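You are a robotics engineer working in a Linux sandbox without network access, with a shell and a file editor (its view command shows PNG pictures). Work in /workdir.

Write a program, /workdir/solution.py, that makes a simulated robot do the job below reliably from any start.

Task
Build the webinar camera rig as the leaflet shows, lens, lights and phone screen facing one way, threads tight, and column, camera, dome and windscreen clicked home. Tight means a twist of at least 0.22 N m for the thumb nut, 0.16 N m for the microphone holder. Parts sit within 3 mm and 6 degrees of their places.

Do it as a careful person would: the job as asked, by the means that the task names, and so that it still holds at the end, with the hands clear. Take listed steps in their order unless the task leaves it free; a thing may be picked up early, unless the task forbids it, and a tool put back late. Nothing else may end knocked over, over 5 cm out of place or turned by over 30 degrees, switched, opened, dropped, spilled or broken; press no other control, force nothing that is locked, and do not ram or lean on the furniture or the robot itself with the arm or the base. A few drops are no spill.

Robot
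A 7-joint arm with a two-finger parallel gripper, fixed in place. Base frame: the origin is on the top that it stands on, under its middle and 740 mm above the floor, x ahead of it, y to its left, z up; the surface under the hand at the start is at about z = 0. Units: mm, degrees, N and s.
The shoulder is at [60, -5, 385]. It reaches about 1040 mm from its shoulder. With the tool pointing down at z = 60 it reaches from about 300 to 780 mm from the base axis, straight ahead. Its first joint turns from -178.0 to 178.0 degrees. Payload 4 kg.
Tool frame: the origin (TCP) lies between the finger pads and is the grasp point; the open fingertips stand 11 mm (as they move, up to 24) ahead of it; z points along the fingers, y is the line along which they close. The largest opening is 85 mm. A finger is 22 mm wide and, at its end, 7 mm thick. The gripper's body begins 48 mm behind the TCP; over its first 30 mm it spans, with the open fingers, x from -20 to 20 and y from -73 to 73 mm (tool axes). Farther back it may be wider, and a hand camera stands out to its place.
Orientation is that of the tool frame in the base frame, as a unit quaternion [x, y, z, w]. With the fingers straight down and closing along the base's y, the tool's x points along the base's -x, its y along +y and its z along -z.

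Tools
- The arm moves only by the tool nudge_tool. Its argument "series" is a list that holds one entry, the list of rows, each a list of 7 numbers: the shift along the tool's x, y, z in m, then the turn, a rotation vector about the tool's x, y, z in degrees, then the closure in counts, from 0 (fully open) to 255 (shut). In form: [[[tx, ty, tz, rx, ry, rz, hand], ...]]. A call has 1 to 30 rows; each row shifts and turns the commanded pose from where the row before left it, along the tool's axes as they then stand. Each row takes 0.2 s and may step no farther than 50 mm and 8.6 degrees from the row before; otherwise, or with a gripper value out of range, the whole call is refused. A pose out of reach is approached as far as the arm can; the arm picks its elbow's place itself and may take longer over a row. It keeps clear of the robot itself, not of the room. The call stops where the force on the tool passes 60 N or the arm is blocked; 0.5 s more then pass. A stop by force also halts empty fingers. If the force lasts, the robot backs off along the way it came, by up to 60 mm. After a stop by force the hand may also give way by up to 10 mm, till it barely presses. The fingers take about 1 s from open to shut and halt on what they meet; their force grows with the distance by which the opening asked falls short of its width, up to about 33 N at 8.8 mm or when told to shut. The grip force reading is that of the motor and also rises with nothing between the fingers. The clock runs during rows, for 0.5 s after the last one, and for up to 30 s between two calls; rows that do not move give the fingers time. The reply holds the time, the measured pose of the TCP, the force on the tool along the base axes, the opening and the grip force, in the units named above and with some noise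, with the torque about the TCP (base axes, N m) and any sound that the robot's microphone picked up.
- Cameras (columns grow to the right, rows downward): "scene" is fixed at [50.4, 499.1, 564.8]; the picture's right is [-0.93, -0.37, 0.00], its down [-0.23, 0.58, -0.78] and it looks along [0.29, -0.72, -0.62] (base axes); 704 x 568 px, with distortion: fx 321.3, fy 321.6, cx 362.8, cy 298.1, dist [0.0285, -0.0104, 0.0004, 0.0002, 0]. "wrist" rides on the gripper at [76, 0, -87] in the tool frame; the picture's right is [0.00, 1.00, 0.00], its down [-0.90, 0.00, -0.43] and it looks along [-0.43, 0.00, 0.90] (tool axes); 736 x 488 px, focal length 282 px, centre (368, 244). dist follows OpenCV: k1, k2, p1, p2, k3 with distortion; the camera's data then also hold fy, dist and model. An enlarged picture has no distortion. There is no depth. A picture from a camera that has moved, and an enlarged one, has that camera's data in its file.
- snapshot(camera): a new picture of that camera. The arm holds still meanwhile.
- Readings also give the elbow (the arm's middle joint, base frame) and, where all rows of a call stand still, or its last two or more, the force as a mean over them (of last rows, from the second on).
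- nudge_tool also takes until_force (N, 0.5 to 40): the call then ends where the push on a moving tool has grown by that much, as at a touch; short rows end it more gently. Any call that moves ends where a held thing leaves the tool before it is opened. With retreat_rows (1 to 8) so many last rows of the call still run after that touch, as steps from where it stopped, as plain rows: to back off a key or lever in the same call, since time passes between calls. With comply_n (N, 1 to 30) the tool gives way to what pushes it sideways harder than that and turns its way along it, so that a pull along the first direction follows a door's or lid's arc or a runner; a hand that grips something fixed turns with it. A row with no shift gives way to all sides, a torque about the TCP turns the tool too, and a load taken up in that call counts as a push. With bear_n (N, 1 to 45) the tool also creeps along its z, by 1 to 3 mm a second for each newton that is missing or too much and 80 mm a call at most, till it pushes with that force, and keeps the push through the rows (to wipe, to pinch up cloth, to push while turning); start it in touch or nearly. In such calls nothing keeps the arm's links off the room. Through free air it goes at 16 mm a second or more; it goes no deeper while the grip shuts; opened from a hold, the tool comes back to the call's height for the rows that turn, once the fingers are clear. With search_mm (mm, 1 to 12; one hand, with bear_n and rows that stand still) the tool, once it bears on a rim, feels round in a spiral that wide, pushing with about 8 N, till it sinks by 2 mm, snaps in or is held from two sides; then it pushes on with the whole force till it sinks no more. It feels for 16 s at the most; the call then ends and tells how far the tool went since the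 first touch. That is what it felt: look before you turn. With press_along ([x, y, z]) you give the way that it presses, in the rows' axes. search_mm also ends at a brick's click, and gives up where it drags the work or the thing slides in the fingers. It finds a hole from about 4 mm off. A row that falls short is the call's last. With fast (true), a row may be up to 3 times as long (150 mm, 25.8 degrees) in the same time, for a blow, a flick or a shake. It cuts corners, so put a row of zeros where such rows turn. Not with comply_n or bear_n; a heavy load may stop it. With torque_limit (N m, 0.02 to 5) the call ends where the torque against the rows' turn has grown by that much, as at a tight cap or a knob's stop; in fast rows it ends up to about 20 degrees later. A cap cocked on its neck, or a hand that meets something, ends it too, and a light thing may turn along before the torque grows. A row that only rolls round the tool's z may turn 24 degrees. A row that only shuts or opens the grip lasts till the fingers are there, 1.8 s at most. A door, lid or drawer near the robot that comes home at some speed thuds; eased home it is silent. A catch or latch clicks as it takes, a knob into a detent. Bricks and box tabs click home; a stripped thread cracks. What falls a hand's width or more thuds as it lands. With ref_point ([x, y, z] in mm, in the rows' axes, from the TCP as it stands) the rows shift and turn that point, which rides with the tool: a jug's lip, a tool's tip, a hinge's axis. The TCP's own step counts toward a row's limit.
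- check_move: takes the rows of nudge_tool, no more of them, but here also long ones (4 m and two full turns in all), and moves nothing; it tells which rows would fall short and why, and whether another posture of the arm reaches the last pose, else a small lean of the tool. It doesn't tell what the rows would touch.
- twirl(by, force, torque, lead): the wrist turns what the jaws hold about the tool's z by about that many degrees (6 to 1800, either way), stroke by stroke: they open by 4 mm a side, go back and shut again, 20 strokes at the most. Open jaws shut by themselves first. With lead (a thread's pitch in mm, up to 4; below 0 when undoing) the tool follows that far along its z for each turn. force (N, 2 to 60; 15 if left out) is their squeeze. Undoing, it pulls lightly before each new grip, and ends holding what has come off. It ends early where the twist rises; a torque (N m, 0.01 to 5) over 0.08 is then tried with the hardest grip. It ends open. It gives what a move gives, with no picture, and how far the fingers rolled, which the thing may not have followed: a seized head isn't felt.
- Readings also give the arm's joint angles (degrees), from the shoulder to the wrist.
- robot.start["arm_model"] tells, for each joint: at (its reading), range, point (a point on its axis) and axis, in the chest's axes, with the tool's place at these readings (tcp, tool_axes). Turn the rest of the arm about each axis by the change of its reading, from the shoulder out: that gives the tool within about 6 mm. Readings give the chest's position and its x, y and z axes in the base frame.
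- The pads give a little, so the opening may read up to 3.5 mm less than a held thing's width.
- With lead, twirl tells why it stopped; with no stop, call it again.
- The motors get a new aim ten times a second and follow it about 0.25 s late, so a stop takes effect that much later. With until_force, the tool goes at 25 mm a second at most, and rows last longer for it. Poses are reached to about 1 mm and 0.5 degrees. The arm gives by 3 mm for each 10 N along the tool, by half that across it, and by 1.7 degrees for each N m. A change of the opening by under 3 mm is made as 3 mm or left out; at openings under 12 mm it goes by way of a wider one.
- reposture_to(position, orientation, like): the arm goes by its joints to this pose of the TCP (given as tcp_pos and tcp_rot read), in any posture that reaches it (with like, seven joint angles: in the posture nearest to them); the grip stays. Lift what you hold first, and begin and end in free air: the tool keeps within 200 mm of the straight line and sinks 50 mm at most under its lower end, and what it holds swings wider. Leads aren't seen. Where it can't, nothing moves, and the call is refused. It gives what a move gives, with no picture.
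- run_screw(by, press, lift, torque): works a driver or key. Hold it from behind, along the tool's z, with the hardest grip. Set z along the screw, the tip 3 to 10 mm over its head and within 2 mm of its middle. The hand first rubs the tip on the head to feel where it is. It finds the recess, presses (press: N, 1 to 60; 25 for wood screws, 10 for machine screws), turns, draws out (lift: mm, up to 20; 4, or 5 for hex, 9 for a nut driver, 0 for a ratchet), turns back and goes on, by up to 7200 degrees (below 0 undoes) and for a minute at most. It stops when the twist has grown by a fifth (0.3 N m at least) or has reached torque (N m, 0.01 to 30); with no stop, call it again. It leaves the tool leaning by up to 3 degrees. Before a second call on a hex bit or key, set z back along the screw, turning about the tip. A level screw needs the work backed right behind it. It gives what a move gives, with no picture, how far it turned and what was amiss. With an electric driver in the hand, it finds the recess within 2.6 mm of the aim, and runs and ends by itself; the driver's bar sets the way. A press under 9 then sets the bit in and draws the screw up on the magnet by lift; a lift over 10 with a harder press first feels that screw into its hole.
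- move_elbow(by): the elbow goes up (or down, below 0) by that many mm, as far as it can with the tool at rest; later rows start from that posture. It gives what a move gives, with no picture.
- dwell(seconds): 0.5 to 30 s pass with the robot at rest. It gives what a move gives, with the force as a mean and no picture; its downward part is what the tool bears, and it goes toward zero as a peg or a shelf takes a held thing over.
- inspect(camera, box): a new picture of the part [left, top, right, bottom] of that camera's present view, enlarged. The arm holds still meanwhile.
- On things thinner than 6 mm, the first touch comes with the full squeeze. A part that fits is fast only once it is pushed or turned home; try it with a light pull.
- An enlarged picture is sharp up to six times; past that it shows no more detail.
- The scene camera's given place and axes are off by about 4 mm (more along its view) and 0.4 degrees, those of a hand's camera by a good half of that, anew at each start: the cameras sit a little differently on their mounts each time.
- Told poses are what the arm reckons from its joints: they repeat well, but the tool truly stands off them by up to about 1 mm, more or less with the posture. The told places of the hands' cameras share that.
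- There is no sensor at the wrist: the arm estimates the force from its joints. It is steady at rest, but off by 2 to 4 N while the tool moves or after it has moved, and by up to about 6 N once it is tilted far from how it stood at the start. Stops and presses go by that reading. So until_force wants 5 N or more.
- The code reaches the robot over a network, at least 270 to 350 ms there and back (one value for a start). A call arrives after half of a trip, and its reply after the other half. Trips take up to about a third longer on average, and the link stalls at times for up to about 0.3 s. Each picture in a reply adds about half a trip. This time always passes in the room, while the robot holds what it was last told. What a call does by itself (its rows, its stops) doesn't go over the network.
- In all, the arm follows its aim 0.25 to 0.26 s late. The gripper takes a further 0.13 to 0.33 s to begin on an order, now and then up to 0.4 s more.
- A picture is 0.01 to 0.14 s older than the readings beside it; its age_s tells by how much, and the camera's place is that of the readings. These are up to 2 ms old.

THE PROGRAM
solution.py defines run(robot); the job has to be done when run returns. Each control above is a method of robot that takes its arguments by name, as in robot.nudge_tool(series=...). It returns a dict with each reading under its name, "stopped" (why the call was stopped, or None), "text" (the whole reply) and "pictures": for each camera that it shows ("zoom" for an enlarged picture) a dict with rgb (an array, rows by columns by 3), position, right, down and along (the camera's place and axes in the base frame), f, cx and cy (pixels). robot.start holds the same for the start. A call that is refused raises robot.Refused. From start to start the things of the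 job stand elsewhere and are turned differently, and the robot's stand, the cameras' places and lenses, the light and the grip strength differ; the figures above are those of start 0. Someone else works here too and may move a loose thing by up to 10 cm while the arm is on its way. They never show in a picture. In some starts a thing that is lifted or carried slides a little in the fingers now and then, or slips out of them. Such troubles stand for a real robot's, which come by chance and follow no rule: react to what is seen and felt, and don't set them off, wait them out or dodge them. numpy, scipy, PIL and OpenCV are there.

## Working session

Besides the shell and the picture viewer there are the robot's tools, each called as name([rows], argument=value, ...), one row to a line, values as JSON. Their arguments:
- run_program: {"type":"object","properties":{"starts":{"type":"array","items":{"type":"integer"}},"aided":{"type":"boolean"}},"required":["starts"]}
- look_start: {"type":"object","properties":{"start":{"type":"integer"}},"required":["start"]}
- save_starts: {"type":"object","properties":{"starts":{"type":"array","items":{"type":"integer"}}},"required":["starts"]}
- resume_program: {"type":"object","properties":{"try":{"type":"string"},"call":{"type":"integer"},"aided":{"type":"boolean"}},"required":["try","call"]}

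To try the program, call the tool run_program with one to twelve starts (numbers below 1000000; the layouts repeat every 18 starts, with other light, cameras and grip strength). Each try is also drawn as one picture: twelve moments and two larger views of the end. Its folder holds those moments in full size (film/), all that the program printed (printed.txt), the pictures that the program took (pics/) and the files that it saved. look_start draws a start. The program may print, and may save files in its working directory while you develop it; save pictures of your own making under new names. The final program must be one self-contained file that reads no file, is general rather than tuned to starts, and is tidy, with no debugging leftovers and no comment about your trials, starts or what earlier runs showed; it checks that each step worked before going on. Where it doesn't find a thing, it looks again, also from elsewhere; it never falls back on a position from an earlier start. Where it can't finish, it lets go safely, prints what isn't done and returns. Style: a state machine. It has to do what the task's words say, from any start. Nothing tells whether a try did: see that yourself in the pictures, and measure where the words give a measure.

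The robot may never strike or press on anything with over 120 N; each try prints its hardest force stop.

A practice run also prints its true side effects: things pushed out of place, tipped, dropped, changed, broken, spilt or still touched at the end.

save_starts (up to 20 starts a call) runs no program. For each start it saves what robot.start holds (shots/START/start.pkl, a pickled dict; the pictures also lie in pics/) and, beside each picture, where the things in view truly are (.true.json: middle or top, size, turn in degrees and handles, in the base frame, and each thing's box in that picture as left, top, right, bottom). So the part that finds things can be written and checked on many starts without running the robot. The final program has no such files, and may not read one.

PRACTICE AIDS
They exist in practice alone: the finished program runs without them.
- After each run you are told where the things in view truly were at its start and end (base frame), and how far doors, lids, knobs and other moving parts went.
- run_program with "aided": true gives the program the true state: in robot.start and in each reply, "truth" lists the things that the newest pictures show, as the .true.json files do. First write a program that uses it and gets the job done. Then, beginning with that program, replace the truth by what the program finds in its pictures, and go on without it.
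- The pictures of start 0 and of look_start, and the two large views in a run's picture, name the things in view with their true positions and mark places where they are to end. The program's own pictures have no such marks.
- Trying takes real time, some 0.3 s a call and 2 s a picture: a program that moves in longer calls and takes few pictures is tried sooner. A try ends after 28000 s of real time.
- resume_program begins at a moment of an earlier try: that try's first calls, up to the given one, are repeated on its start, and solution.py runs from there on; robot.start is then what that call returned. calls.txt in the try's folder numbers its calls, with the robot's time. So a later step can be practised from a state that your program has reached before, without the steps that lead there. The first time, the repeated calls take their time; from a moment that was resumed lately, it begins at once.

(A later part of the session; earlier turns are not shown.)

View /workdir/tmp/a.jpg

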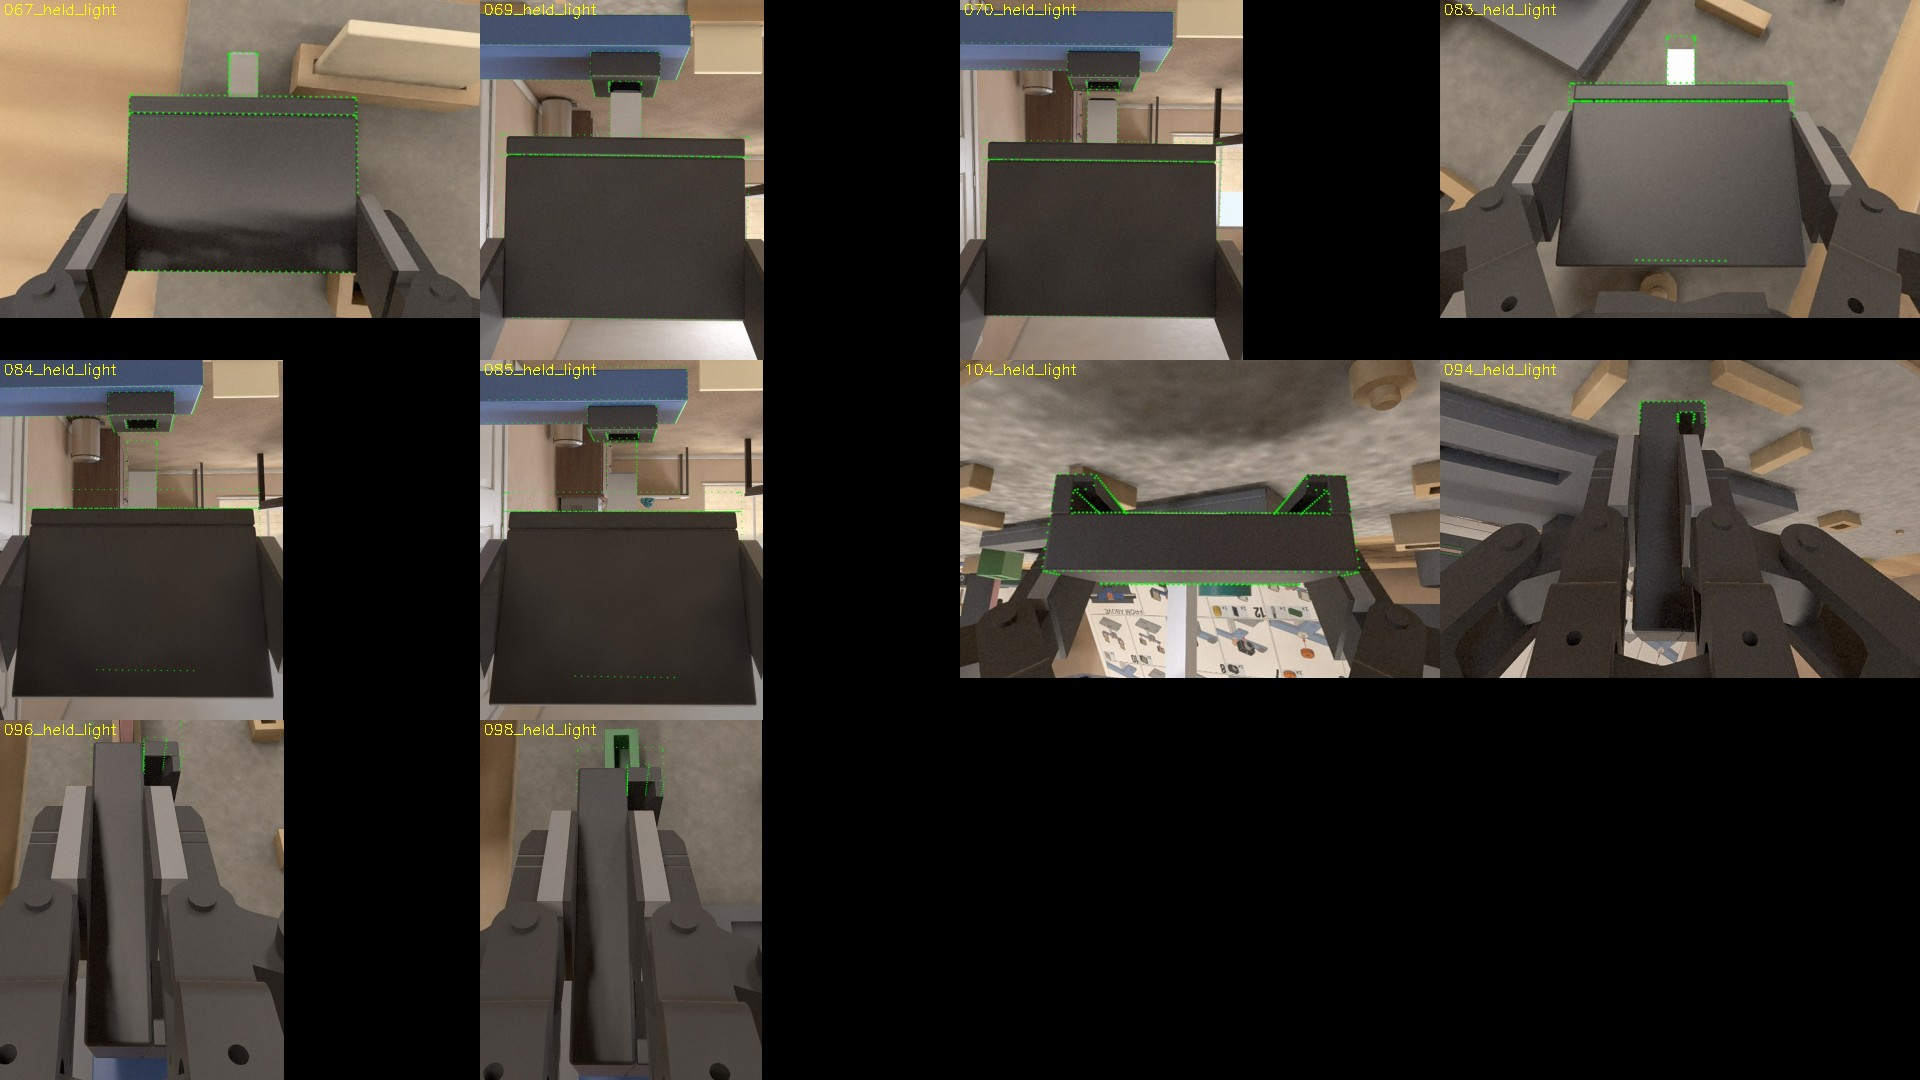

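```bash
cd /workdir && wc -l src/*.py && cat src/a_geometry.py src/b_solids.py
```

```text
    96 src/a_geometry.py
   251 src/b_solids.py
    60 src/c_parts.py
    52 src/d_hand.py
   256 src/e_views.py
   227 src/f_search.py
    96 src/g_arm.py
    73 src/h_room.py
   310 src/i_motion.py
   176 src/j_finding.py
   250 src/k_bench.py
   386 src/l_grasps.py
    34 src/m_steps.py
   356 src/n_builder.py
  2623 total
import collections
import copy
import functools
import itertools
import re

import cv2
import numpy as np
from scipy.spatial import KDTree
from scipy.spatial.transform import Rotation

# ---------------------------------------------------------------- geometry
# Poses are 4x4 matrices, lengths are in mm, angles in degrees.

X, Y, Z = np.eye(3)
CORNERS = np.array(list(itertools.product((-1, 1), repeat=3)))


def unit(v):
    return v / np.maximum(np.linalg.norm(v, axis=-1, keepdims=True), 1e-9)


def pose(rot=None, pos=(0, 0, 0)):
    rot = np.eye(3) if rot is None else np.asarray(rot)
    pos = np.asarray(pos, float)
    out = np.zeros(np.broadcast_shapes(rot.shape[:-2], pos.shape[:-1]) + (4, 4))
    out[..., :3, :3], out[..., :3, 3], out[..., 3, 3] = rot, pos, 1
    return out


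def shift(x=0, y=0, z=0):
    return pose(None, (x, y, z))


def turn(axis, degrees):
    vec = np.asarray(degrees, float)[..., None] * axis
    return pose(Rotation.from_rotvec(vec.reshape(-1, 3), degrees=True).as_matrix().reshape(vec.shape + (3,)))


def inverse(T):
    back = np.swapaxes(T[..., :3, :3], -1, -2)
    return pose(back, -np.einsum("...ij,...j->...i", back, T[..., :3, 3]))


def apply(T, points):
    return np.asarray(points, float) @ np.swapaxes(T[..., :3, :3], -1, -2) + (
        T[:3, 3] if T.ndim == 2 else T[..., None, :3, 3])


def moved(T, by):
    out = T.copy()
    out[..., :3, 3] += by
    return out


def turned_about(T, point, rotvec):
    """T, turned by a rotation vector (radians) about a point."""
    rot = Rotation.from_rotvec(rotvec).as_matrix()
    return pose(rot, point - np.einsum("...ij,...j->...i", rot, point)) @ T


def angle(u, v):
    return np.degrees(np.arccos(np.clip(np.sum(unit(u) * unit(v), -1), -1, 1)))


def turn_between(A, B):
    trace = np.sum(A[..., :3, :3] * B[..., :3, :3], (-1, -2))
    return np.degrees(np.arccos(np.clip((trace - 1) / 2, -1, 1)))


def swing(u, v):
    """The shortest rotation vector that takes direction u to direction v."""
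    axis = np.cross(u, v)
    if np.linalg.norm(axis) < 1e-6:
        axis = np.cross(u, [0.36, 0.48, 0.8])
    return unit(axis) * np.radians(angle(u, v))


def blend(A, B, shares):
    shares = np.asarray(shares, float)[:, None]
    vec = Rotation.from_matrix(A[:3, :3].T @ B[:3, :3]).as_rotvec()
    return pose(A[:3, :3] @ Rotation.from_rotvec(shares * vec).as_matrix(),
                A[:3, 3] + shares * (B[:3, 3] - A[:3, 3]))


def sphere_points(count):
    k = np.arange(count) + 0.5
    z, phi = 1 - 2 * k / count, k * np.pi * (1 + 5 ** 0.5)
    return np.stack([np.sqrt(1 - z * z) * np.cos(phi), np.sqrt(1 - z * z) * np.sin(phi), z], 1)


def spread(low, high, gap, least=1):
    count = max(least, int(round((high - low) / gap)))
    return low + (np.arange(count) + 0.5) / count * (high - low)


# ------------------------------------------------------------------ solids
# A shape is made of boxes and turned bodies; those without paint are holes.

class Box:
    def __init__(self, x, y, z, paint=None):
        spans = [(-s / 2, s / 2) if np.isscalar(s) else s for s in (x, y, z)]
        self.low, self.high = np.array(spans, float).T
        self.paint = paint

    def at(self, x=0, y=0):
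        low, high = self.low + (x, y, 0), self.high + (x, y, 0)
        return Box(*zip(low, high), self.paint)

    def corners(self, margin=0.0):
        return (self.low + self.high) / 2 + ((self.high - self.low) / 2 + margin) * CORNERS

    def inside(self, p):
        return np.all((p > self.low) & (p < self.high), -1)

    def planes(self):
        return np.vstack([np.eye(3), -np.eye(3)]), np.r_[self.high, -self.low]

    def edges(self, gap):
        """Runs of edge points: place, tangent, and the two facets' normals if the edge is smooth."""
        for k in range(3):
            i, j = (k + 1) % 3, (k + 2) % 3
            for a, b in itertools.product((self.low, self.high), repeat=2):
                along = spread(self.low[k], self.high[k], gap, 2)
                points = np.outer(along, np.eye(3)[k])
                points[:, i], points[:, j] = a[i], b[j]
                yield points, np.eye(3)[k], np.zeros(3), np.zeros(3)

    def skin(self, gap):
        for k in range(3):
            for side, sign in ((self.low, -1), (self.high, 1)):
                axes = [[side[k]] if i == k else spread(self.low[i], self.high[i], gap) for i in range(3)]
                yield np.array(list(itertools.product(*axes))), sign * np.eye(3)[k]


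class RoundedBox(Box):
    ARC = np.radians(np.arange(0, 91, 15))

    def __init__(self, x, y, z, radius, paint):
        super().__init__(x, y, z, paint)
        self.radius, self.core = radius, Box(*zip(self.low + radius, self.high - radius))

    def inside(self, p):
        return np.linalg.norm(p - np.clip(p, self.core.low, self.core.high), axis=-1) < self.radius

    def planes(self):
        normals = unit(np.array([n for n in itertools.product((-1, 0, 1), repeat=3) if any(n)]))
        return normals, np.max(normals @ self.core.corners().T, 1) + self.radius - 0.2 * (np.abs(normals).max(1) < 1)

    def edges(self, gap):
        """The lines along each rounding that may be its outline, and its crest."""
        for points, tangent, _, _ in self.core.edges(gap):
            sides = np.diag(np.sign(points[0] - (self.low + self.high) / 2))[tangent == 0]
            for phi in self.ARC:
                left, out, right = (np.array([np.cos(a), np.sin(a)]) @ sides for a in phi + self.ARC[1] * np.arange(-0.5, 1, 0.5))
                yield points + self.radius * out, tangent, left, right
            yield points + self.radius * unit(sides.sum(0)), tangent, sides[0], -sides[1]


class Lathe:
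    FACETS = 40

    def __init__(self, profile, paint=None, place=None):
        self.radii, self.heights = np.array(profile, float).T
        self.paint = paint
        self.place = np.eye(4) if place is None else place

    def at(self, x=0, y=0):
        return Lathe(list(zip(self.radii, self.heights)), self.paint, shift(x, y) @ self.place)

    def inside(self, p):
        p = apply(inverse(self.place), p)
        return np.hypot(p[..., 0], p[..., 1]) < np.interp(p[..., 2], self.heights, self.radii, -1, -1)

    def ring(self, radius, height, phi):
        phi, radius, height = np.broadcast_arrays(phi, radius, height)
        return np.stack([radius * np.cos(phi), radius * np.sin(phi), height], -1).reshape(-1, 3)

    def bands(self):
        for k in range(len(self.radii) - 1):
            r, z = self.radii[k:k + 2], self.heights[k:k + 2]
            yield r, z, unit(np.array([z[1] - z[0], r[0] - r[1]])), np.hypot(r[1] - r[0], z[1] - z[0])

    def planes(self):
        phi = np.arange(20) * np.pi / 10
        normals, offsets = [np.array([Z, -Z])], [[self.heights[-1], -self.heights[0]]]
        for r, z, normal, _ in self.bands():
            normals.append(self.ring(*normal, phi))
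            offsets.append(np.full(20, normal @ (0.99 * r[0], z[0])))
        normals = np.vstack(normals) @ self.place[:3, :3].T
        return normals, np.concatenate(offsets) + normals @ self.place[:3, 3]

    def edges(self, gap):
        rot = self.place[:3, :3].T
        for radius, height in zip(self.radii, self.heights):
            if radius > 1:
                phi = spread(0, 2 * np.pi, gap / radius, 16)
                yield (apply(self.place, self.ring(radius, height, phi)),
                       self.ring(1, 0, phi + np.pi / 2) @ rot, np.zeros(3), np.zeros(3))
        if self.paint:
            phi, half = spread(0, 2 * np.pi, 2 * np.pi / self.FACETS), np.pi / self.FACETS
            for r, z, normal, length in self.bands():
                for s in spread(0, 1, gap / length):
                    yield (apply(self.place, self.ring(np.interp(s, (0, 1), r), np.interp(s, (0, 1), z), phi)),
                           self.ring(-normal[1], normal[0], phi) @ rot,
                           self.ring(*normal, phi - half) @ rot, self.ring(*normal, phi + half) @ rot)

    def skin(self, gap):
        rot = self.place[:3, :3].T
        for r, z, normal, length in self.bands():
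            for s in spread(0, 1, gap / length):
                radius = np.interp(s, (0, 1), r)
                phi = spread(0, 2 * np.pi, gap / radius, 8)
                yield apply(self.place, self.ring(radius, np.interp(s, (0, 1), z), phi)), self.ring(*normal, phi) @ rot
        for end, sign in ((0, -1), (-1, 1)):
            for radius in spread(0, self.radii[end], gap):
                phi = spread(0, 2 * np.pi, gap / max(radius, 0.1), 4)
                yield apply(self.place, self.ring(radius, self.heights[end], phi)), sign * Z @ rot


def rod(radius, low, high, paint=None, place=None):
    return Lathe([(radius, low), (radius, high)], paint, place)


def gather(runs):
    runs = [np.broadcast_arrays(*run) for run in runs]
    return [np.concatenate(column) for column in zip(*runs)]


class Hulls:
    """Convex pieces, each given by the planes that bound it."""

    def __init__(self, pieces):
        planes = [piece.planes() for piece in pieces]
        self.normals, self.offsets = (np.concatenate(column) for column in zip(*planes))
        self.starts = np.cumsum([0] + [len(offsets) for _, offsets in planes])[:-1]

    def distance(self, points):
        return np.maximum.reduceat(points @ self.normals.T - self.offsets, self.starts, axis=-1).min(-1)

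    def crossings(self, points, eye, grow):
        """At what share of its way to the eye the line from each point enters and leaves each piece."""
        rate = (eye - points) @ self.normals.T
        rate[np.abs(rate) < 1e-9] = 1e-9
        crossing = (self.offsets + grow - points @ self.normals.T) / rate
        enter = np.maximum.reduceat(np.where(rate < 0, crossing, 0), self.starts, axis=1)
        leave = np.minimum.reduceat(np.where(rate > 0, crossing, 1), self.starts, axis=1)
        return np.maximum(enter, 0), np.minimum(leave, 1)


class Shape:
    """A rigid thing, with sample points on its edges and on its painted skin."""

    def __init__(self, *pieces, gap=2.0, skin_gap=4.0):
        self.pieces, self.gap, self.skin_gap = pieces, gap, skin_gap
        self.solids = [piece for piece in pieces if piece.paint]
        self.round = all(isinstance(piece, Lathe) for piece in pieces)
        self.paints = list(dict.fromkeys(piece.paint for piece in self.solids))
        holes = [piece for piece in pieces if not piece.paint]
        self.body, self.holes = Hulls(self.solids), Hulls(holes) if holes else None
        self.sample_edges(gap)
        self.sample_skin(skin_gap)
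        self.outlines = [gather(piece.edges(1000))[0] if isinstance(piece, Lathe) else piece.corners() for piece in self.solids]
        self.cloud = np.vstack([self.skin, self.edge[~self.smooth][::2]])
        self.low, self.high = self.edge.min(0), self.edge.max(0)
        self.middle = (self.low + self.high) / 2
        self.radius = np.linalg.norm(self.edge - self.middle, axis=1).max()

    def box(self, margin=0.0):
        """The corners of a box round the shape."""
        return self.middle + (self.high - self.middle + margin) * CORNERS

    def paint_at(self, p):
        """At each point the number of its paint, from 1 on, or 0 in the air."""
        found = np.zeros(p.shape[:-1], int)
        for piece in self.pieces:
            found[piece.inside(p)] = self.paints.index(piece.paint) + 1 if piece.paint else 0
        return found

    def sample_edges(self, gap):
        point, tangent, left, right = gather(run for piece in self.pieces for run in piece.edges(gap))
        across = unit(np.cross(tangent, [0.36, 0.48, 0.8]))
        phi = np.arange(24)[:, None, None] * np.pi / 12 + 0.1
        round_it = self.paint_at(point + 0.2 * (np.cos(phi) * across + np.sin(phi) * np.cross(tangent, across)))
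        filled = np.sum(round_it > 0, 0)
        mixed = np.any((round_it > 0) & (round_it != round_it.max(0)), 0)
        smooth = np.any(left != 0, 1)
        keep = (filled > 0) & (filled < 24) & (smooth | mixed | (np.abs(filled - 12) > 1))
        self.edge, self.tangent, self.smooth = point[keep], tangent[keep], smooth[keep]
        self.left, self.right = left[keep], right[keep]

    def sample_skin(self, gap):
        point, normal, paint = gather((p, n, np.full((1, 3), self.paints.index(piece.paint) + 1))
                                      for piece in self.solids for p, n in piece.skin(gap))
        keep = (self.paint_at(point + 0.2 * normal) == 0) & (self.paint_at(point - 0.2 * normal) == paint[:, 0])
        self.skin, self.skin_normal, self.skin_paint = point[keep], normal[keep], paint[keep, 0] - 1

    def hides(self, points, eye, grow=-0.25):
        """Whether the shape stands between each point and the eye."""
        enter, leave = self.body.crossings(points, eye, grow)
        blocked = enter < leave
        if self.holes:
            first, last = (share[:, None] for share in self.holes.crossings(points, eye, 0.25))
            blocked &= ~np.any((first <= enter[..., None]) & (last >= leave[..., None]), 2)
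        return blocked.any(1)

    def hits(self, points, eye):
        """Where the lines from the eye to the points meet the shape, and whether they do so well within its outline."""
        enter, leave = self.body.crossings(points, eye, -0.7)
        share = np.where(enter < leave, leave, -1).max(1)
        places = points + share[:, None] * (eye - points)
        return places, (share > 0) & (self.paint_at(places) > 0)

    def edges_seen(self, eye):
        ray = eye - self.edge
        outline = np.sum(self.left * ray, 1) * np.sum(self.right * ray, 1) <= 0
        index = np.flatnonzero(outline)
        return index[~self.hides(self.edge[index], eye)]

    def skin_seen(self, eye):
        index = np.flatnonzero(np.sum(self.skin_normal * unit(eye - self.skin), 1) > 0.2)
        return index[~self.hides(self.skin[index], eye)]

    def looks(self):
        """For each of SIGHTS, equally many seen points on edges and skin, and how much of each is seen."""
        rows = []
        for sight in SIGHTS:
            eye = self.middle + sight * max(350, 5 * self.radius)
            edge, skin = self.edges_seen(eye), self.skin_seen(eye)
            length = np.linalg.norm(np.cross(self.tangent[edge], sight), axis=1)
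            area = np.maximum(self.skin_normal[skin] @ sight, 0)
            edge, skin = edge[drawn(length, 120)], skin[drawn(area, 90)]
            rows.append((self.edge[edge], self.tangent[edge], self.skin[skin], self.skin_paint[skin],
                         length.sum(), area.sum()))
        edge, tangent, skin, paint, length, area = (np.array(column, np.float32) for column in zip(*rows))
        return edge, tangent, skin, paint, length / length.mean(), area / area.mean()


SIGHTS = sphere_points(140)


def drawn(weights, count):
    """So many indices, spread evenly by weight."""
    return np.searchsorted(np.cumsum(weights), spread(0, weights.sum(), weights.sum() / count))
```

```bash
cd /workdir && cat src/c_parts.py src/d_hand.py src/e_views.py
```

```text
# ------------------------------------------------------------------- parts
# Each part's frame: origin under its middle as built in, z up, the front towards -y.

FORWARD = turn(X, 90)
SHAPES = {
    "base": Shape(
        Box(260, 160, (2, 16), "slate"), Box(38, 38, (16, 36), "black").at(0, 45),
        Lathe([(4, 16), (4, 25.8), (3, 27)], "metal").at(-85, -40),
        Box(20.8, 20.8, (8, 36)).at(0, 45), Box(80, 26, (8, 16)).at(80, -40), gap=3, skin_gap=7),
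    "holder": Shape(rod(16.7, 0, 40, "teal"), rod(11.7, 16, 40), rod(4.3, 0, 12)),
    "column": Shape(
        Box(20, 20, (0, 120), "metal"), Box(35.6, 35.6, (120, 124), "metal"), Box(14, 14, (124, 132), "metal"),
        Lathe([(4, 132), (4, 154), (3.2, 155)], "metal")),
    "crossbar": Shape(
        Box(270, 30, (0, 10), "blue"), Box(40, (-75, -15), (0, 10), "blue"),
        Box(22, 22, (10, 18), "black").at(-115), Box(22, 22, (10, 18), "black").at(115),
        Box(14.8, 14.8, (0, 10)), Box(12.6, 12.6, (0, 10)).at(0, -58),
        Box(11, 11, (0, 18)).at(-115), Box(11, 11, (0, 18)).at(115), gap=2.5, skin_gap=5),
    "washer": Shape(rod(14, 0, 5, "white"), rod(4.5, 0, 5), skin_gap=3),
    "nut": Shape(rod(16.7, 4, 18, "orange"), rod(9, 0, 4, "orange"), rod(4.3, 0, 18)),
    "camera": Shape(
        RoundedBox(58, 34, (9, 49), 4, "black"), Box(12, 12, (0, 9), "metal"),
        Lathe([(3.6, 49), (3.6, 55), (2.6, 56)], "metal"),
        rod(16, 17, 25, "metal", shift(z=29) @ FORWARD), rod(14.5, 25, 32, "metal", shift(z=29) @ FORWARD)),
    "dome": Shape(Lathe([(8.9, 0), (8.9, 18.2), (4.9, 23)], "red"), rod(3.7, 0, 9), gap=1.5, skin_gap=3),
    "light": Shape(
        Box(74, (-2, 12), (23, 73), "black"), Box(74, 24, (17, 23), "foot"),
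        Box((-37, -27), (-12, -2), (23, 73), "black"), Box((27, 37), (-12, -2), (23, 73), "black"),
        Box(60, (-2, -1), (24.5, 71.3), "lamp"), Box(10, 10, (0, 17), "metal"), Box(64, (-8, -2), (23, 73))),
    "diffuser": Shape(Box(61.8, 4.2, (0, 66), "cream")),
    "cradle": Shape(Box(78, 24, (0, 34), "green"), Box(67.8, 10.8, (6, 34))),
    "microphone": Shape(rod(11, 0, 61, "metal"), Lathe([(9.5, 61), (9.5, 85.7), (7.5, 88)], "black")),
    "phone": Shape(Box(66, 9, (0, 134), "pink"), Box(62, (-4.5, -3.5), (3, 131), "black"), gap=3, skin_gap=6),
    "windscreen": Shape(Lathe([(18, 0), (18, 26), (16, 35.5), (3, 41)], "yellow"), rod(9.8, 0, 26)),
}


# The board's frame: origin on the desk under its middle, turned like the base on it.
BOARD_HALF, BOARD_TOP = np.array([410, 165]), 8.0
JOB_HALF_WIDTH, JOB_BACK = 560, 590  # the walls and other people's things lie beyond
BASE_ON_BOARD = shift(0, 45, BOARD_TOP)
MAT = Shape(Box(*2 * BOARD_HALF, (0, BOARD_TOP), "mat"), gap=8, skin_gap=20)
POCKETS = [((-300, 90), 23.4, 23.4, 20), ((-200, 90), 21.4, 21.4, 22), ((-210, -15), 13.4, 13.4, 10),
           ((210, -30), 11.4, 11.4, 18), ((320, -30), 11.4, 11.4, 18), ((210, -120), 63.4, 5.6, 22),
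           ((320, -120), 63.4, 5.6, 22), ((320, 85), 67.6, 10.8, 22)]
RACK = Shape(
    *(Box(w + 12, d + 12, (8, 8 + h), "wood").at(*at) for at, w, d, h in POCKETS),
    *(Box(w, d, (8, 8 + h)).at(*at) for at, w, d, h in POCKETS),
    *(Box(10, 44, (8, 20), "wood").at(x, -82) for x in (-60, 60)), Box(48, 10, (8, 20), "wood").at(0, -122),
    *(rod(3, 8, 11, "wood").at(*at) for at in ((-300, -20), (-330, -115), (-260, -115))),
    rod(3, 8, 21, "wood").at(-190, -115), gap=2.5)
SHAPES["leaflet"] = Shape(Box(420, (0, 3), (4, 306), "paper"), gap=8, skin_gap=12)
LEAFLET_LEAN = turn(X, -30)
# Where on the board the kit keeps its parts.
HOMES = {"crossbar": [shift(0, -82, 20)], "washer": [shift(-190, -115, 16)], "phone": [shift(320, 85, 8)],
         "diffuser": [shift(x, -120, 8) for x in (210, 320)], "light": [shift(x, -30, 9) for x in (210, 320)],
         "camera": [shift(-210, -15, 9)], "column": [shift(-200, 90, 8)], "microphone": [shift(-300, 90, 8)]}
RACKED = ("crossbar", "washer", "phone", "diffuser")


# -------------------------------------------------------------------- hand

FULL_OPENING = 85.0
EYE = shift(76, 0, -87) @ turn(Y, -25.55) @ turn(Z, 90)


def fingertip(opening):
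    """How far the fingertips stand ahead of the TCP; the linkage swings them forward as it shuts."""
    return np.sqrt(57.15 ** 2 - (opening / 2 - 5.5) ** 2) - 33


def finger_boxes(opening):
    half, tip = opening / 2, fingertip(opening)
    boxes = []
    for side in (1, -1):
        for width, inner, outer, back, front in ((22, 0, 7.5, -38, 0), (22, 0, 13.5, -42, -5), (34, -2, 32, -56, -41)):
            boxes.append(Box(width, sorted((side * (half + inner), side * (half + outer))),
                             (tip + back, tip + front), "hand"))
    return boxes + [Box(40, 2 * min(73, half + 52), (tip - 72, tip - 56), "hand"),
                    Box(40, 146, (-100, tip - 72), "hand")]


BODY_BOXES = [Box(78, 84, (-205, -97), "hand"), Box(92, 92, (-330, -205), "hand"),
              Box((-58, -28), 44, (-136, -84), "hand"), Box((30, 102), 30, (-132, -83), "hand"),
              Box((30, 84), 96, (-177, -137), "hand")]


def screening_boxes(opening):
    """What of the hand stands in its camera's way: between the knuckles there is a gap."""
    tip, inner = fingertip(opening), np.clip(opening / 2 - 2, 1, 12)
    return finger_boxes(opening)[:-2] + [Box(40, 146, (-100, tip - 68), "hand")] + [
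        Box(40, span, (tip - 72, tip - 56), "hand") for span in ((inner, 73), (-73, -inner))]


@functools.cache
def fingers(opening):
    return Shape(*screening_boxes(opening), gap=30, skin_gap=60)


class PadLines:
    """The lines of the fully open fingers that stand out in the hand camera's pictures."""

    ENDS = np.array([[(-11, 42.5, -25), (-11, 42.5, 4)], [(-6, 42.5, 10.2), (5, 42.5, 10.2)],
                     [(11, 43, 6.4), (11, 48, 6.4)], [(11, 43.8, -26), (11, 43.8, 4)],
                     [(11, 49, -26), (11, 49, -4)], [(11, 44.5, -27.3), (11, 48.3, -27.3)]])

    def __init__(self):
        ends = np.concatenate([self.ENDS, self.ENDS * (1, -1, 1)]) + (0.7, 0, -0.1)
        self.edge = np.concatenate([np.linspace(a, b, 10) for a, b in ends])
        self.tangent = np.repeat(unit(ends[:, 1] - ends[:, 0]), 10, 0)


# ------------------------------------------------------------------- views

class Mount:
    """What the hand camera's told place is off by, in its own axes."""

    def __init__(self):
        self.error = np.zeros(6)
        self.fix = np.eye(4)

    def set(self, error):
        self.error = error
        self.fix = pose(Rotation.from_rotvec(error[3:]).as_matrix(), error[:3])


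class View:
    def __init__(self, picture, tool, opening, mount):
        axes = np.column_stack([picture["right"], picture["down"], picture["along"]])
        self.told = pose(Rotation.from_matrix(axes).as_matrix(), picture["position"])
        self.tool, self.opening, self.mount = tool, opening, mount
        if tool is not None:
            self.tool = pose(self.told[:3, :3] @ EYE[:3, :3].T, tool[:3, 3])
            self.told = self.tool @ EYE
        self.f, self.centre = picture["f"], np.array([picture["cx"], picture["cy"]]) - 0.5
        self.rgb = np.ascontiguousarray(picture["rgb"], np.uint8)
        self.size = np.array(self.rgb.shape[1::-1])
        self.cache = {}

    @property
    def camera(self):
        return self.told @ self.mount.fix

    @property
    def eye(self):
        return self.camera[:3, 3]

    def project(self, points):
        camera = self.camera
        local = (points - camera[:3, 3]) @ camera[:3, :3]
        depth = np.maximum(local[..., 2], 1e-3)
        return local[..., :2] * (self.f / depth)[..., None] + self.centre, depth

    def rays(self, pixels):
        flat = (pixels - self.centre) / self.f
        return np.concatenate([flat, np.ones_like(flat[..., :1])], -1) @ self.camera[:3, :3].T

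    def on_plane(self, pixels, height):
        rays = self.rays(pixels)
        return self.eye + rays * ((height - self.eye[2]) / np.minimum(rays[..., 2:], -1e-3))

    def in_frame(self, pixels, border=3):
        return np.all((pixels > border) & (pixels < self.size - 1 - border), -1)

    def shows(self, points, blockers=(), finger_margin=1.5):
        """Which points lie in the picture, with neither the fingers nor a blocker in front."""
        seen = self.in_frame(self.project(points)[0])
        hand = [] if self.tool is None or self.opening is None else [(fingers(round(self.opening)), self.tool, finger_margin)]
        eye = self.eye
        for shape, T, grow in hand + [(*b, -0.3) for b in blockers]:
            middle = apply(T, shape.middle)
            share = np.clip((middle - eye) @ (points - eye).T / np.sum(np.square(points - eye), 1), 0, 1)
            index = np.flatnonzero(seen & (np.linalg.norm(eye + share[:, None] * (points - eye) - middle, axis=1) < shape.radius + 2))
            if len(index):
                back = inverse(T)
                seen[index] = ~shape.hides(apply(back, points[index]), apply(back, eye), grow)
        return seen

    def free(self):
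        """A mask of the pixels that the hand doesn't cover."""
        mask = np.ones(self.rgb.shape[:2], np.float32)
        for box in screening_boxes(self.opening) if self.tool is not None else ():
            corners = apply(self.tool, box.corners(1.5))
            cv2.fillConvexPoly(mask, cv2.convexHull(np.clip(self.project(corners)[0], -3e4, 3e4).astype(np.int32)), 0)
        return mask

    def tones(self, level):
        """The picture on a scale that evens out bright and dark edges, halved `level` times."""
        if level not in self.cache:
            if level == 0:
                self.cache[0] = cv2.GaussianBlur(np.log(self.rgb.astype(np.float32) + 30), (0, 0), 0.7)
            else:
                self.cache[level] = cv2.pyrDown(self.tones(level - 1))
        return self.cache[level]


def sample(image, pixels):
    flat = np.ascontiguousarray(pixels.reshape(-1, pixels.shape[-2], 2), np.float32)
    values = cv2.remap(image, flat, None, cv2.INTER_LINEAR, borderMode=cv2.BORDER_REPLICATE)
    return values.reshape(pixels.shape[:-1] + image.shape[2:])


def edges_in_view(shape, T, view, blockers=(), most=400):
    index = shape.edges_seen(apply(inverse(T), view.eye))
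    index = index[view.shows(apply(T, shape.edge[index]), blockers)]
    if len(index) > most:
        index = index[np.linspace(0, len(index) - 1, most).astype(int)]
    return index


def measure_edges(shape, T, view, index, reach):
    """Looks across each model edge, up to `reach` mm, for the picture's edge.

    Gives the points, the directions in which they were measured, the gaps in mm and the edges' strength.
    """
    points = apply(T, shape.edge[index])
    pixels, depth = view.project(points)
    along = view.project(points + 0.5 * shape.tangent[index] @ T[:3, :3].T)[0] - pixels
    per_mm = view.f / depth
    upright = np.linalg.norm(along, axis=1) > 0.08 * per_mm
    along = unit(along)
    across = along[:, ::-1] * (1, -1)
    span = max(reach * np.median(per_mm), 2.0)
    level = int(np.clip(np.log2(span / 5), 0, 3))
    steps = np.arange(-9, 10)
    step = span / 7
    grid = (pixels[:, None, None] + steps[:, None, None] * step * across[:, None, None]
            + np.array([-1.3, 0, 1.3])[:, None] * 2 ** level * along[:, None, None])
    profile = sample(view.tones(level), grid.reshape(len(index), -1, 2) / 2 ** level)
    profile = profile.reshape(len(index), len(steps), 3, 3).mean(2)
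    slope = (profile[:, 2:] - profile[:, :-2]) * (2 ** level / (2 * step))
    grey = slope.mean(-1)
    strength = np.sqrt(grey ** 2 + 3 * np.mean((slope - grey[..., None]) ** 2, -1))
    middle = strength[:, 1:-1]
    peak = (middle >= strength[:, :-2]) & (middle > strength[:, 2:])
    merit = peak * middle ** 2 / (middle ** 2 + 0.03 ** 2) * middle ** 0.3 * np.exp(-0.5 * (steps[2:-2] / 4.5) ** 2)
    best, rows = merit.argmax(1), np.arange(len(index))
    before, top, after = (strength[rows, best + k] for k in range(3))
    offset = steps[2:-2][best] + 0.5 * (before - after) / np.minimum(before - 2 * top + after, -1e-9)
    found = upright & (merit[rows, best] > 0)
    flat = (pixels - view.centre) / view.f
    direction = np.column_stack([across, -np.sum(across * flat, 1)]) @ view.camera[:3, :3].T
    trust = found * top ** 2 / (top ** 2 + 0.015 ** 2)
    return points, direction, np.where(found, offset, 0) * step / per_mm, trust, span / np.median(per_mm)


def edge_equations(shape, T, view, index, reach, pivot):
    """Weighted equations for a small shift and turn (about the pivot) of the shape."""
    points, direction, gap, trust, reach = measure_edges(shape, T, view, index, reach)
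    noise = np.hypot(0.12, 0.3 * np.linalg.norm(points - view.eye, axis=1) / view.f)
    weight = trust / (1 + (gap / (0.35 * reach)) ** 2) ** 2 / noise ** 2 * min(1, 40 / len(index))
    return np.hstack([direction, np.cross(points - pivot, direction)]), gap, weight


def nudged(T, pivot, step):
    return moved(turned_about(T, pivot, step[3:]), step[:3])


def leeway(mm, degrees, axes=np.eye(3)):
    """The weights of a guess that is good to so many mm and degrees along and about the axes."""
    weights = np.zeros((6, 6))
    weights[:3, :3] = axes / np.square(mm) @ axes.T
    weights[3:, 3:] = axes / np.square(np.radians(degrees)) @ axes.T
    return weights


def refine(shape, T, views, reaches=(4, 2.5, 1.5, 1, 0.7), prior=None, guess=None, blockers=(), pivot=None, most=400):
    """Fits the shape's edges to the pictures, held to the guess by the prior's weights.

    The shape's size is a seventh unknown, so that an outline that is a little off isn't taken for a change in depth.
    """
    prior = np.pad(leeway(15, 25) if prior is None else prior, (0, 1))
    prior[6, 6] = (shape.radius / 0.4) ** 2
    guess = T if guess is None else guess
    pivot = shape.middle if pivot is None else pivot
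    for reach in reaches:
        seen = [(view, edges_in_view(shape, T, view, blockers, most)) for view in views]
        for _ in range(2):
            centre = apply(T, pivot)
            drift = np.r_[centre - apply(guess, pivot), Rotation.from_matrix(T[:3, :3] @ guess[:3, :3].T).as_rotvec(), 0]
            A, b = prior.copy(), -prior @ drift
            for view, index in seen:
                if len(index) > 5:
                    J, gap, weight = edge_equations(shape, T, view, index, reach, centre)
                    J = np.column_stack([J, np.sum(J[:, :3] @ T[:3, :3] * (shape.edge[index] - shape.middle), 1)])
                    A += J.T * weight @ J
                    b += J.T @ (weight * gap)
            T = nudged(T, centre, np.linalg.solve(A, b)[:6])
    return T


def matches(shape, T, views, blockers=()):
    """From 0 to 1, how well the pictures show each visible edge point of the shape in its place."""
    found = [[]]
    for view in views:
        index = edges_in_view(shape, T, view, blockers, 1000)
        if len(index) > 5:
            gap, trust = measure_edges(shape, T, view, index, 1.5)[2:4]
            found.append(trust * np.exp(-2 * gap ** 2))
    return np.concatenate(found)


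def agreement(shape, T, views, blockers=()):
    """The share of the shape's visible edges that the pictures show in their places."""
    found = matches(shape, T, views, blockers)
    return found.sum() / (len(found) + 10)


def supports(shape, poses, views, blockers=()):
    """For rival poses: the edges that speak for each, less those that it asks for in vain."""
    found = [matches(shape, T, views, blockers) for T in poses]
    return np.array([np.sum(m - 0.4) for m in found]) / (np.mean([len(m) for m in found]) + 10)


def best_fit(shape, starts, views, prior, blockers=(), pivot=None, lead=0.05):
    """The fit and its agreement from the best of several starts; the others have to beat the first by a lead."""
    reaches = (5, 2.5, 1.5, 1) if shape.radius > 60 else (2.5, 1.5, 1)
    fits = [refine(shape, T, views, reaches, prior, None, blockers, pivot, 150) for T in starts]
    merits = supports(shape, fits, views, blockers)
    best = np.argmax(merits + lead * (np.arange(len(fits)) == 0))
    T = refine(shape, fits[best], views, (1, 0.7), prior, fits[best] if best else starts[0], blockers, pivot)
    return T, agreement(shape, T, views, blockers)


class Group:
    """The edges that several things have near a point, to be fitted as one shape in the base frame."""

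    def __init__(self, things, middle, radius):
        self.things, self.middle, self.radius = things, middle, radius
        self.edge = np.vstack([apply(T, shape.edge) for shape, T in things])
        self.tangent = np.vstack([shape.tangent @ T[:3, :3].T for shape, T in things])
        self.starts = np.cumsum([0] + [len(shape.edge) for shape, _ in things])
        self.near = np.linalg.norm(self.edge - middle, axis=1) < radius

    def edges_seen(self, eye):
        eyes = [apply(inverse(T), eye) for _, T in self.things]
        index = np.concatenate([shape.edges_seen(e) + k for (shape, _), e, k in zip(self.things, eyes, self.starts)])
        index = index[self.near[index]]
        for (shape, T), local in zip(self.things, eyes):
            index = index[~shape.hides(apply(inverse(T), self.edge[index]), local, -0.4)]
        return index


def calibrate(views, board, fixed, reaches=(5, 4, 3, 2, 1.5, 1, 1, 0.7)):
    """Fits the camera's mount and the board's pose to the fingers and to the things that are fixed to the board."""
    mount, pads, priors = views[0].mount, PadLines(), (leeway([1.5, 1.5, 3], 0.25), leeway([50, 50, 0.7], [0.08, 0.08, 9]))
    for reach in np.repeat(reaches, 2):
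        centre = board[:3, 3]
        A = np.block([[priors[0], np.zeros((6, 6))], [np.zeros((6, 6)), priors[1]]])
        lean = Rotation.from_matrix(board[:3, :3]).apply(Z)
        b = -A @ np.r_[mount.error, 0, 0, centre[2], -lean[1], lean[0], 0]
        for view in views:
            shown = np.flatnonzero(view.in_frame(view.project(apply(view.tool, pads.edge))[0]))
            seen = [(shape, board @ T, edges_in_view(shape, board @ T, view), 1) for shape, T in fixed]
            for shape, T, index, on_board in [*seen, (pads, view.tool, shown, 0)]:
                if len(index) > 20:
                    J, gap, weight = edge_equations(shape, T, view, index, reach if on_board else 0.7, centre)
                    turning = J[:, 3:] + np.cross(centre - view.eye, J[:, :3])
                    J = np.hstack([-J[:, :3] @ view.camera[:3, :3], -turning @ view.camera[:3, :3], on_board * J])
                    A += J.T * weight @ J
                    b += J.T @ (weight * gap)
        step = np.linalg.solve(A, b)
        mount.set(mount.error + step[:6])
        board = nudged(board, centre, step[6:])
    return board
```

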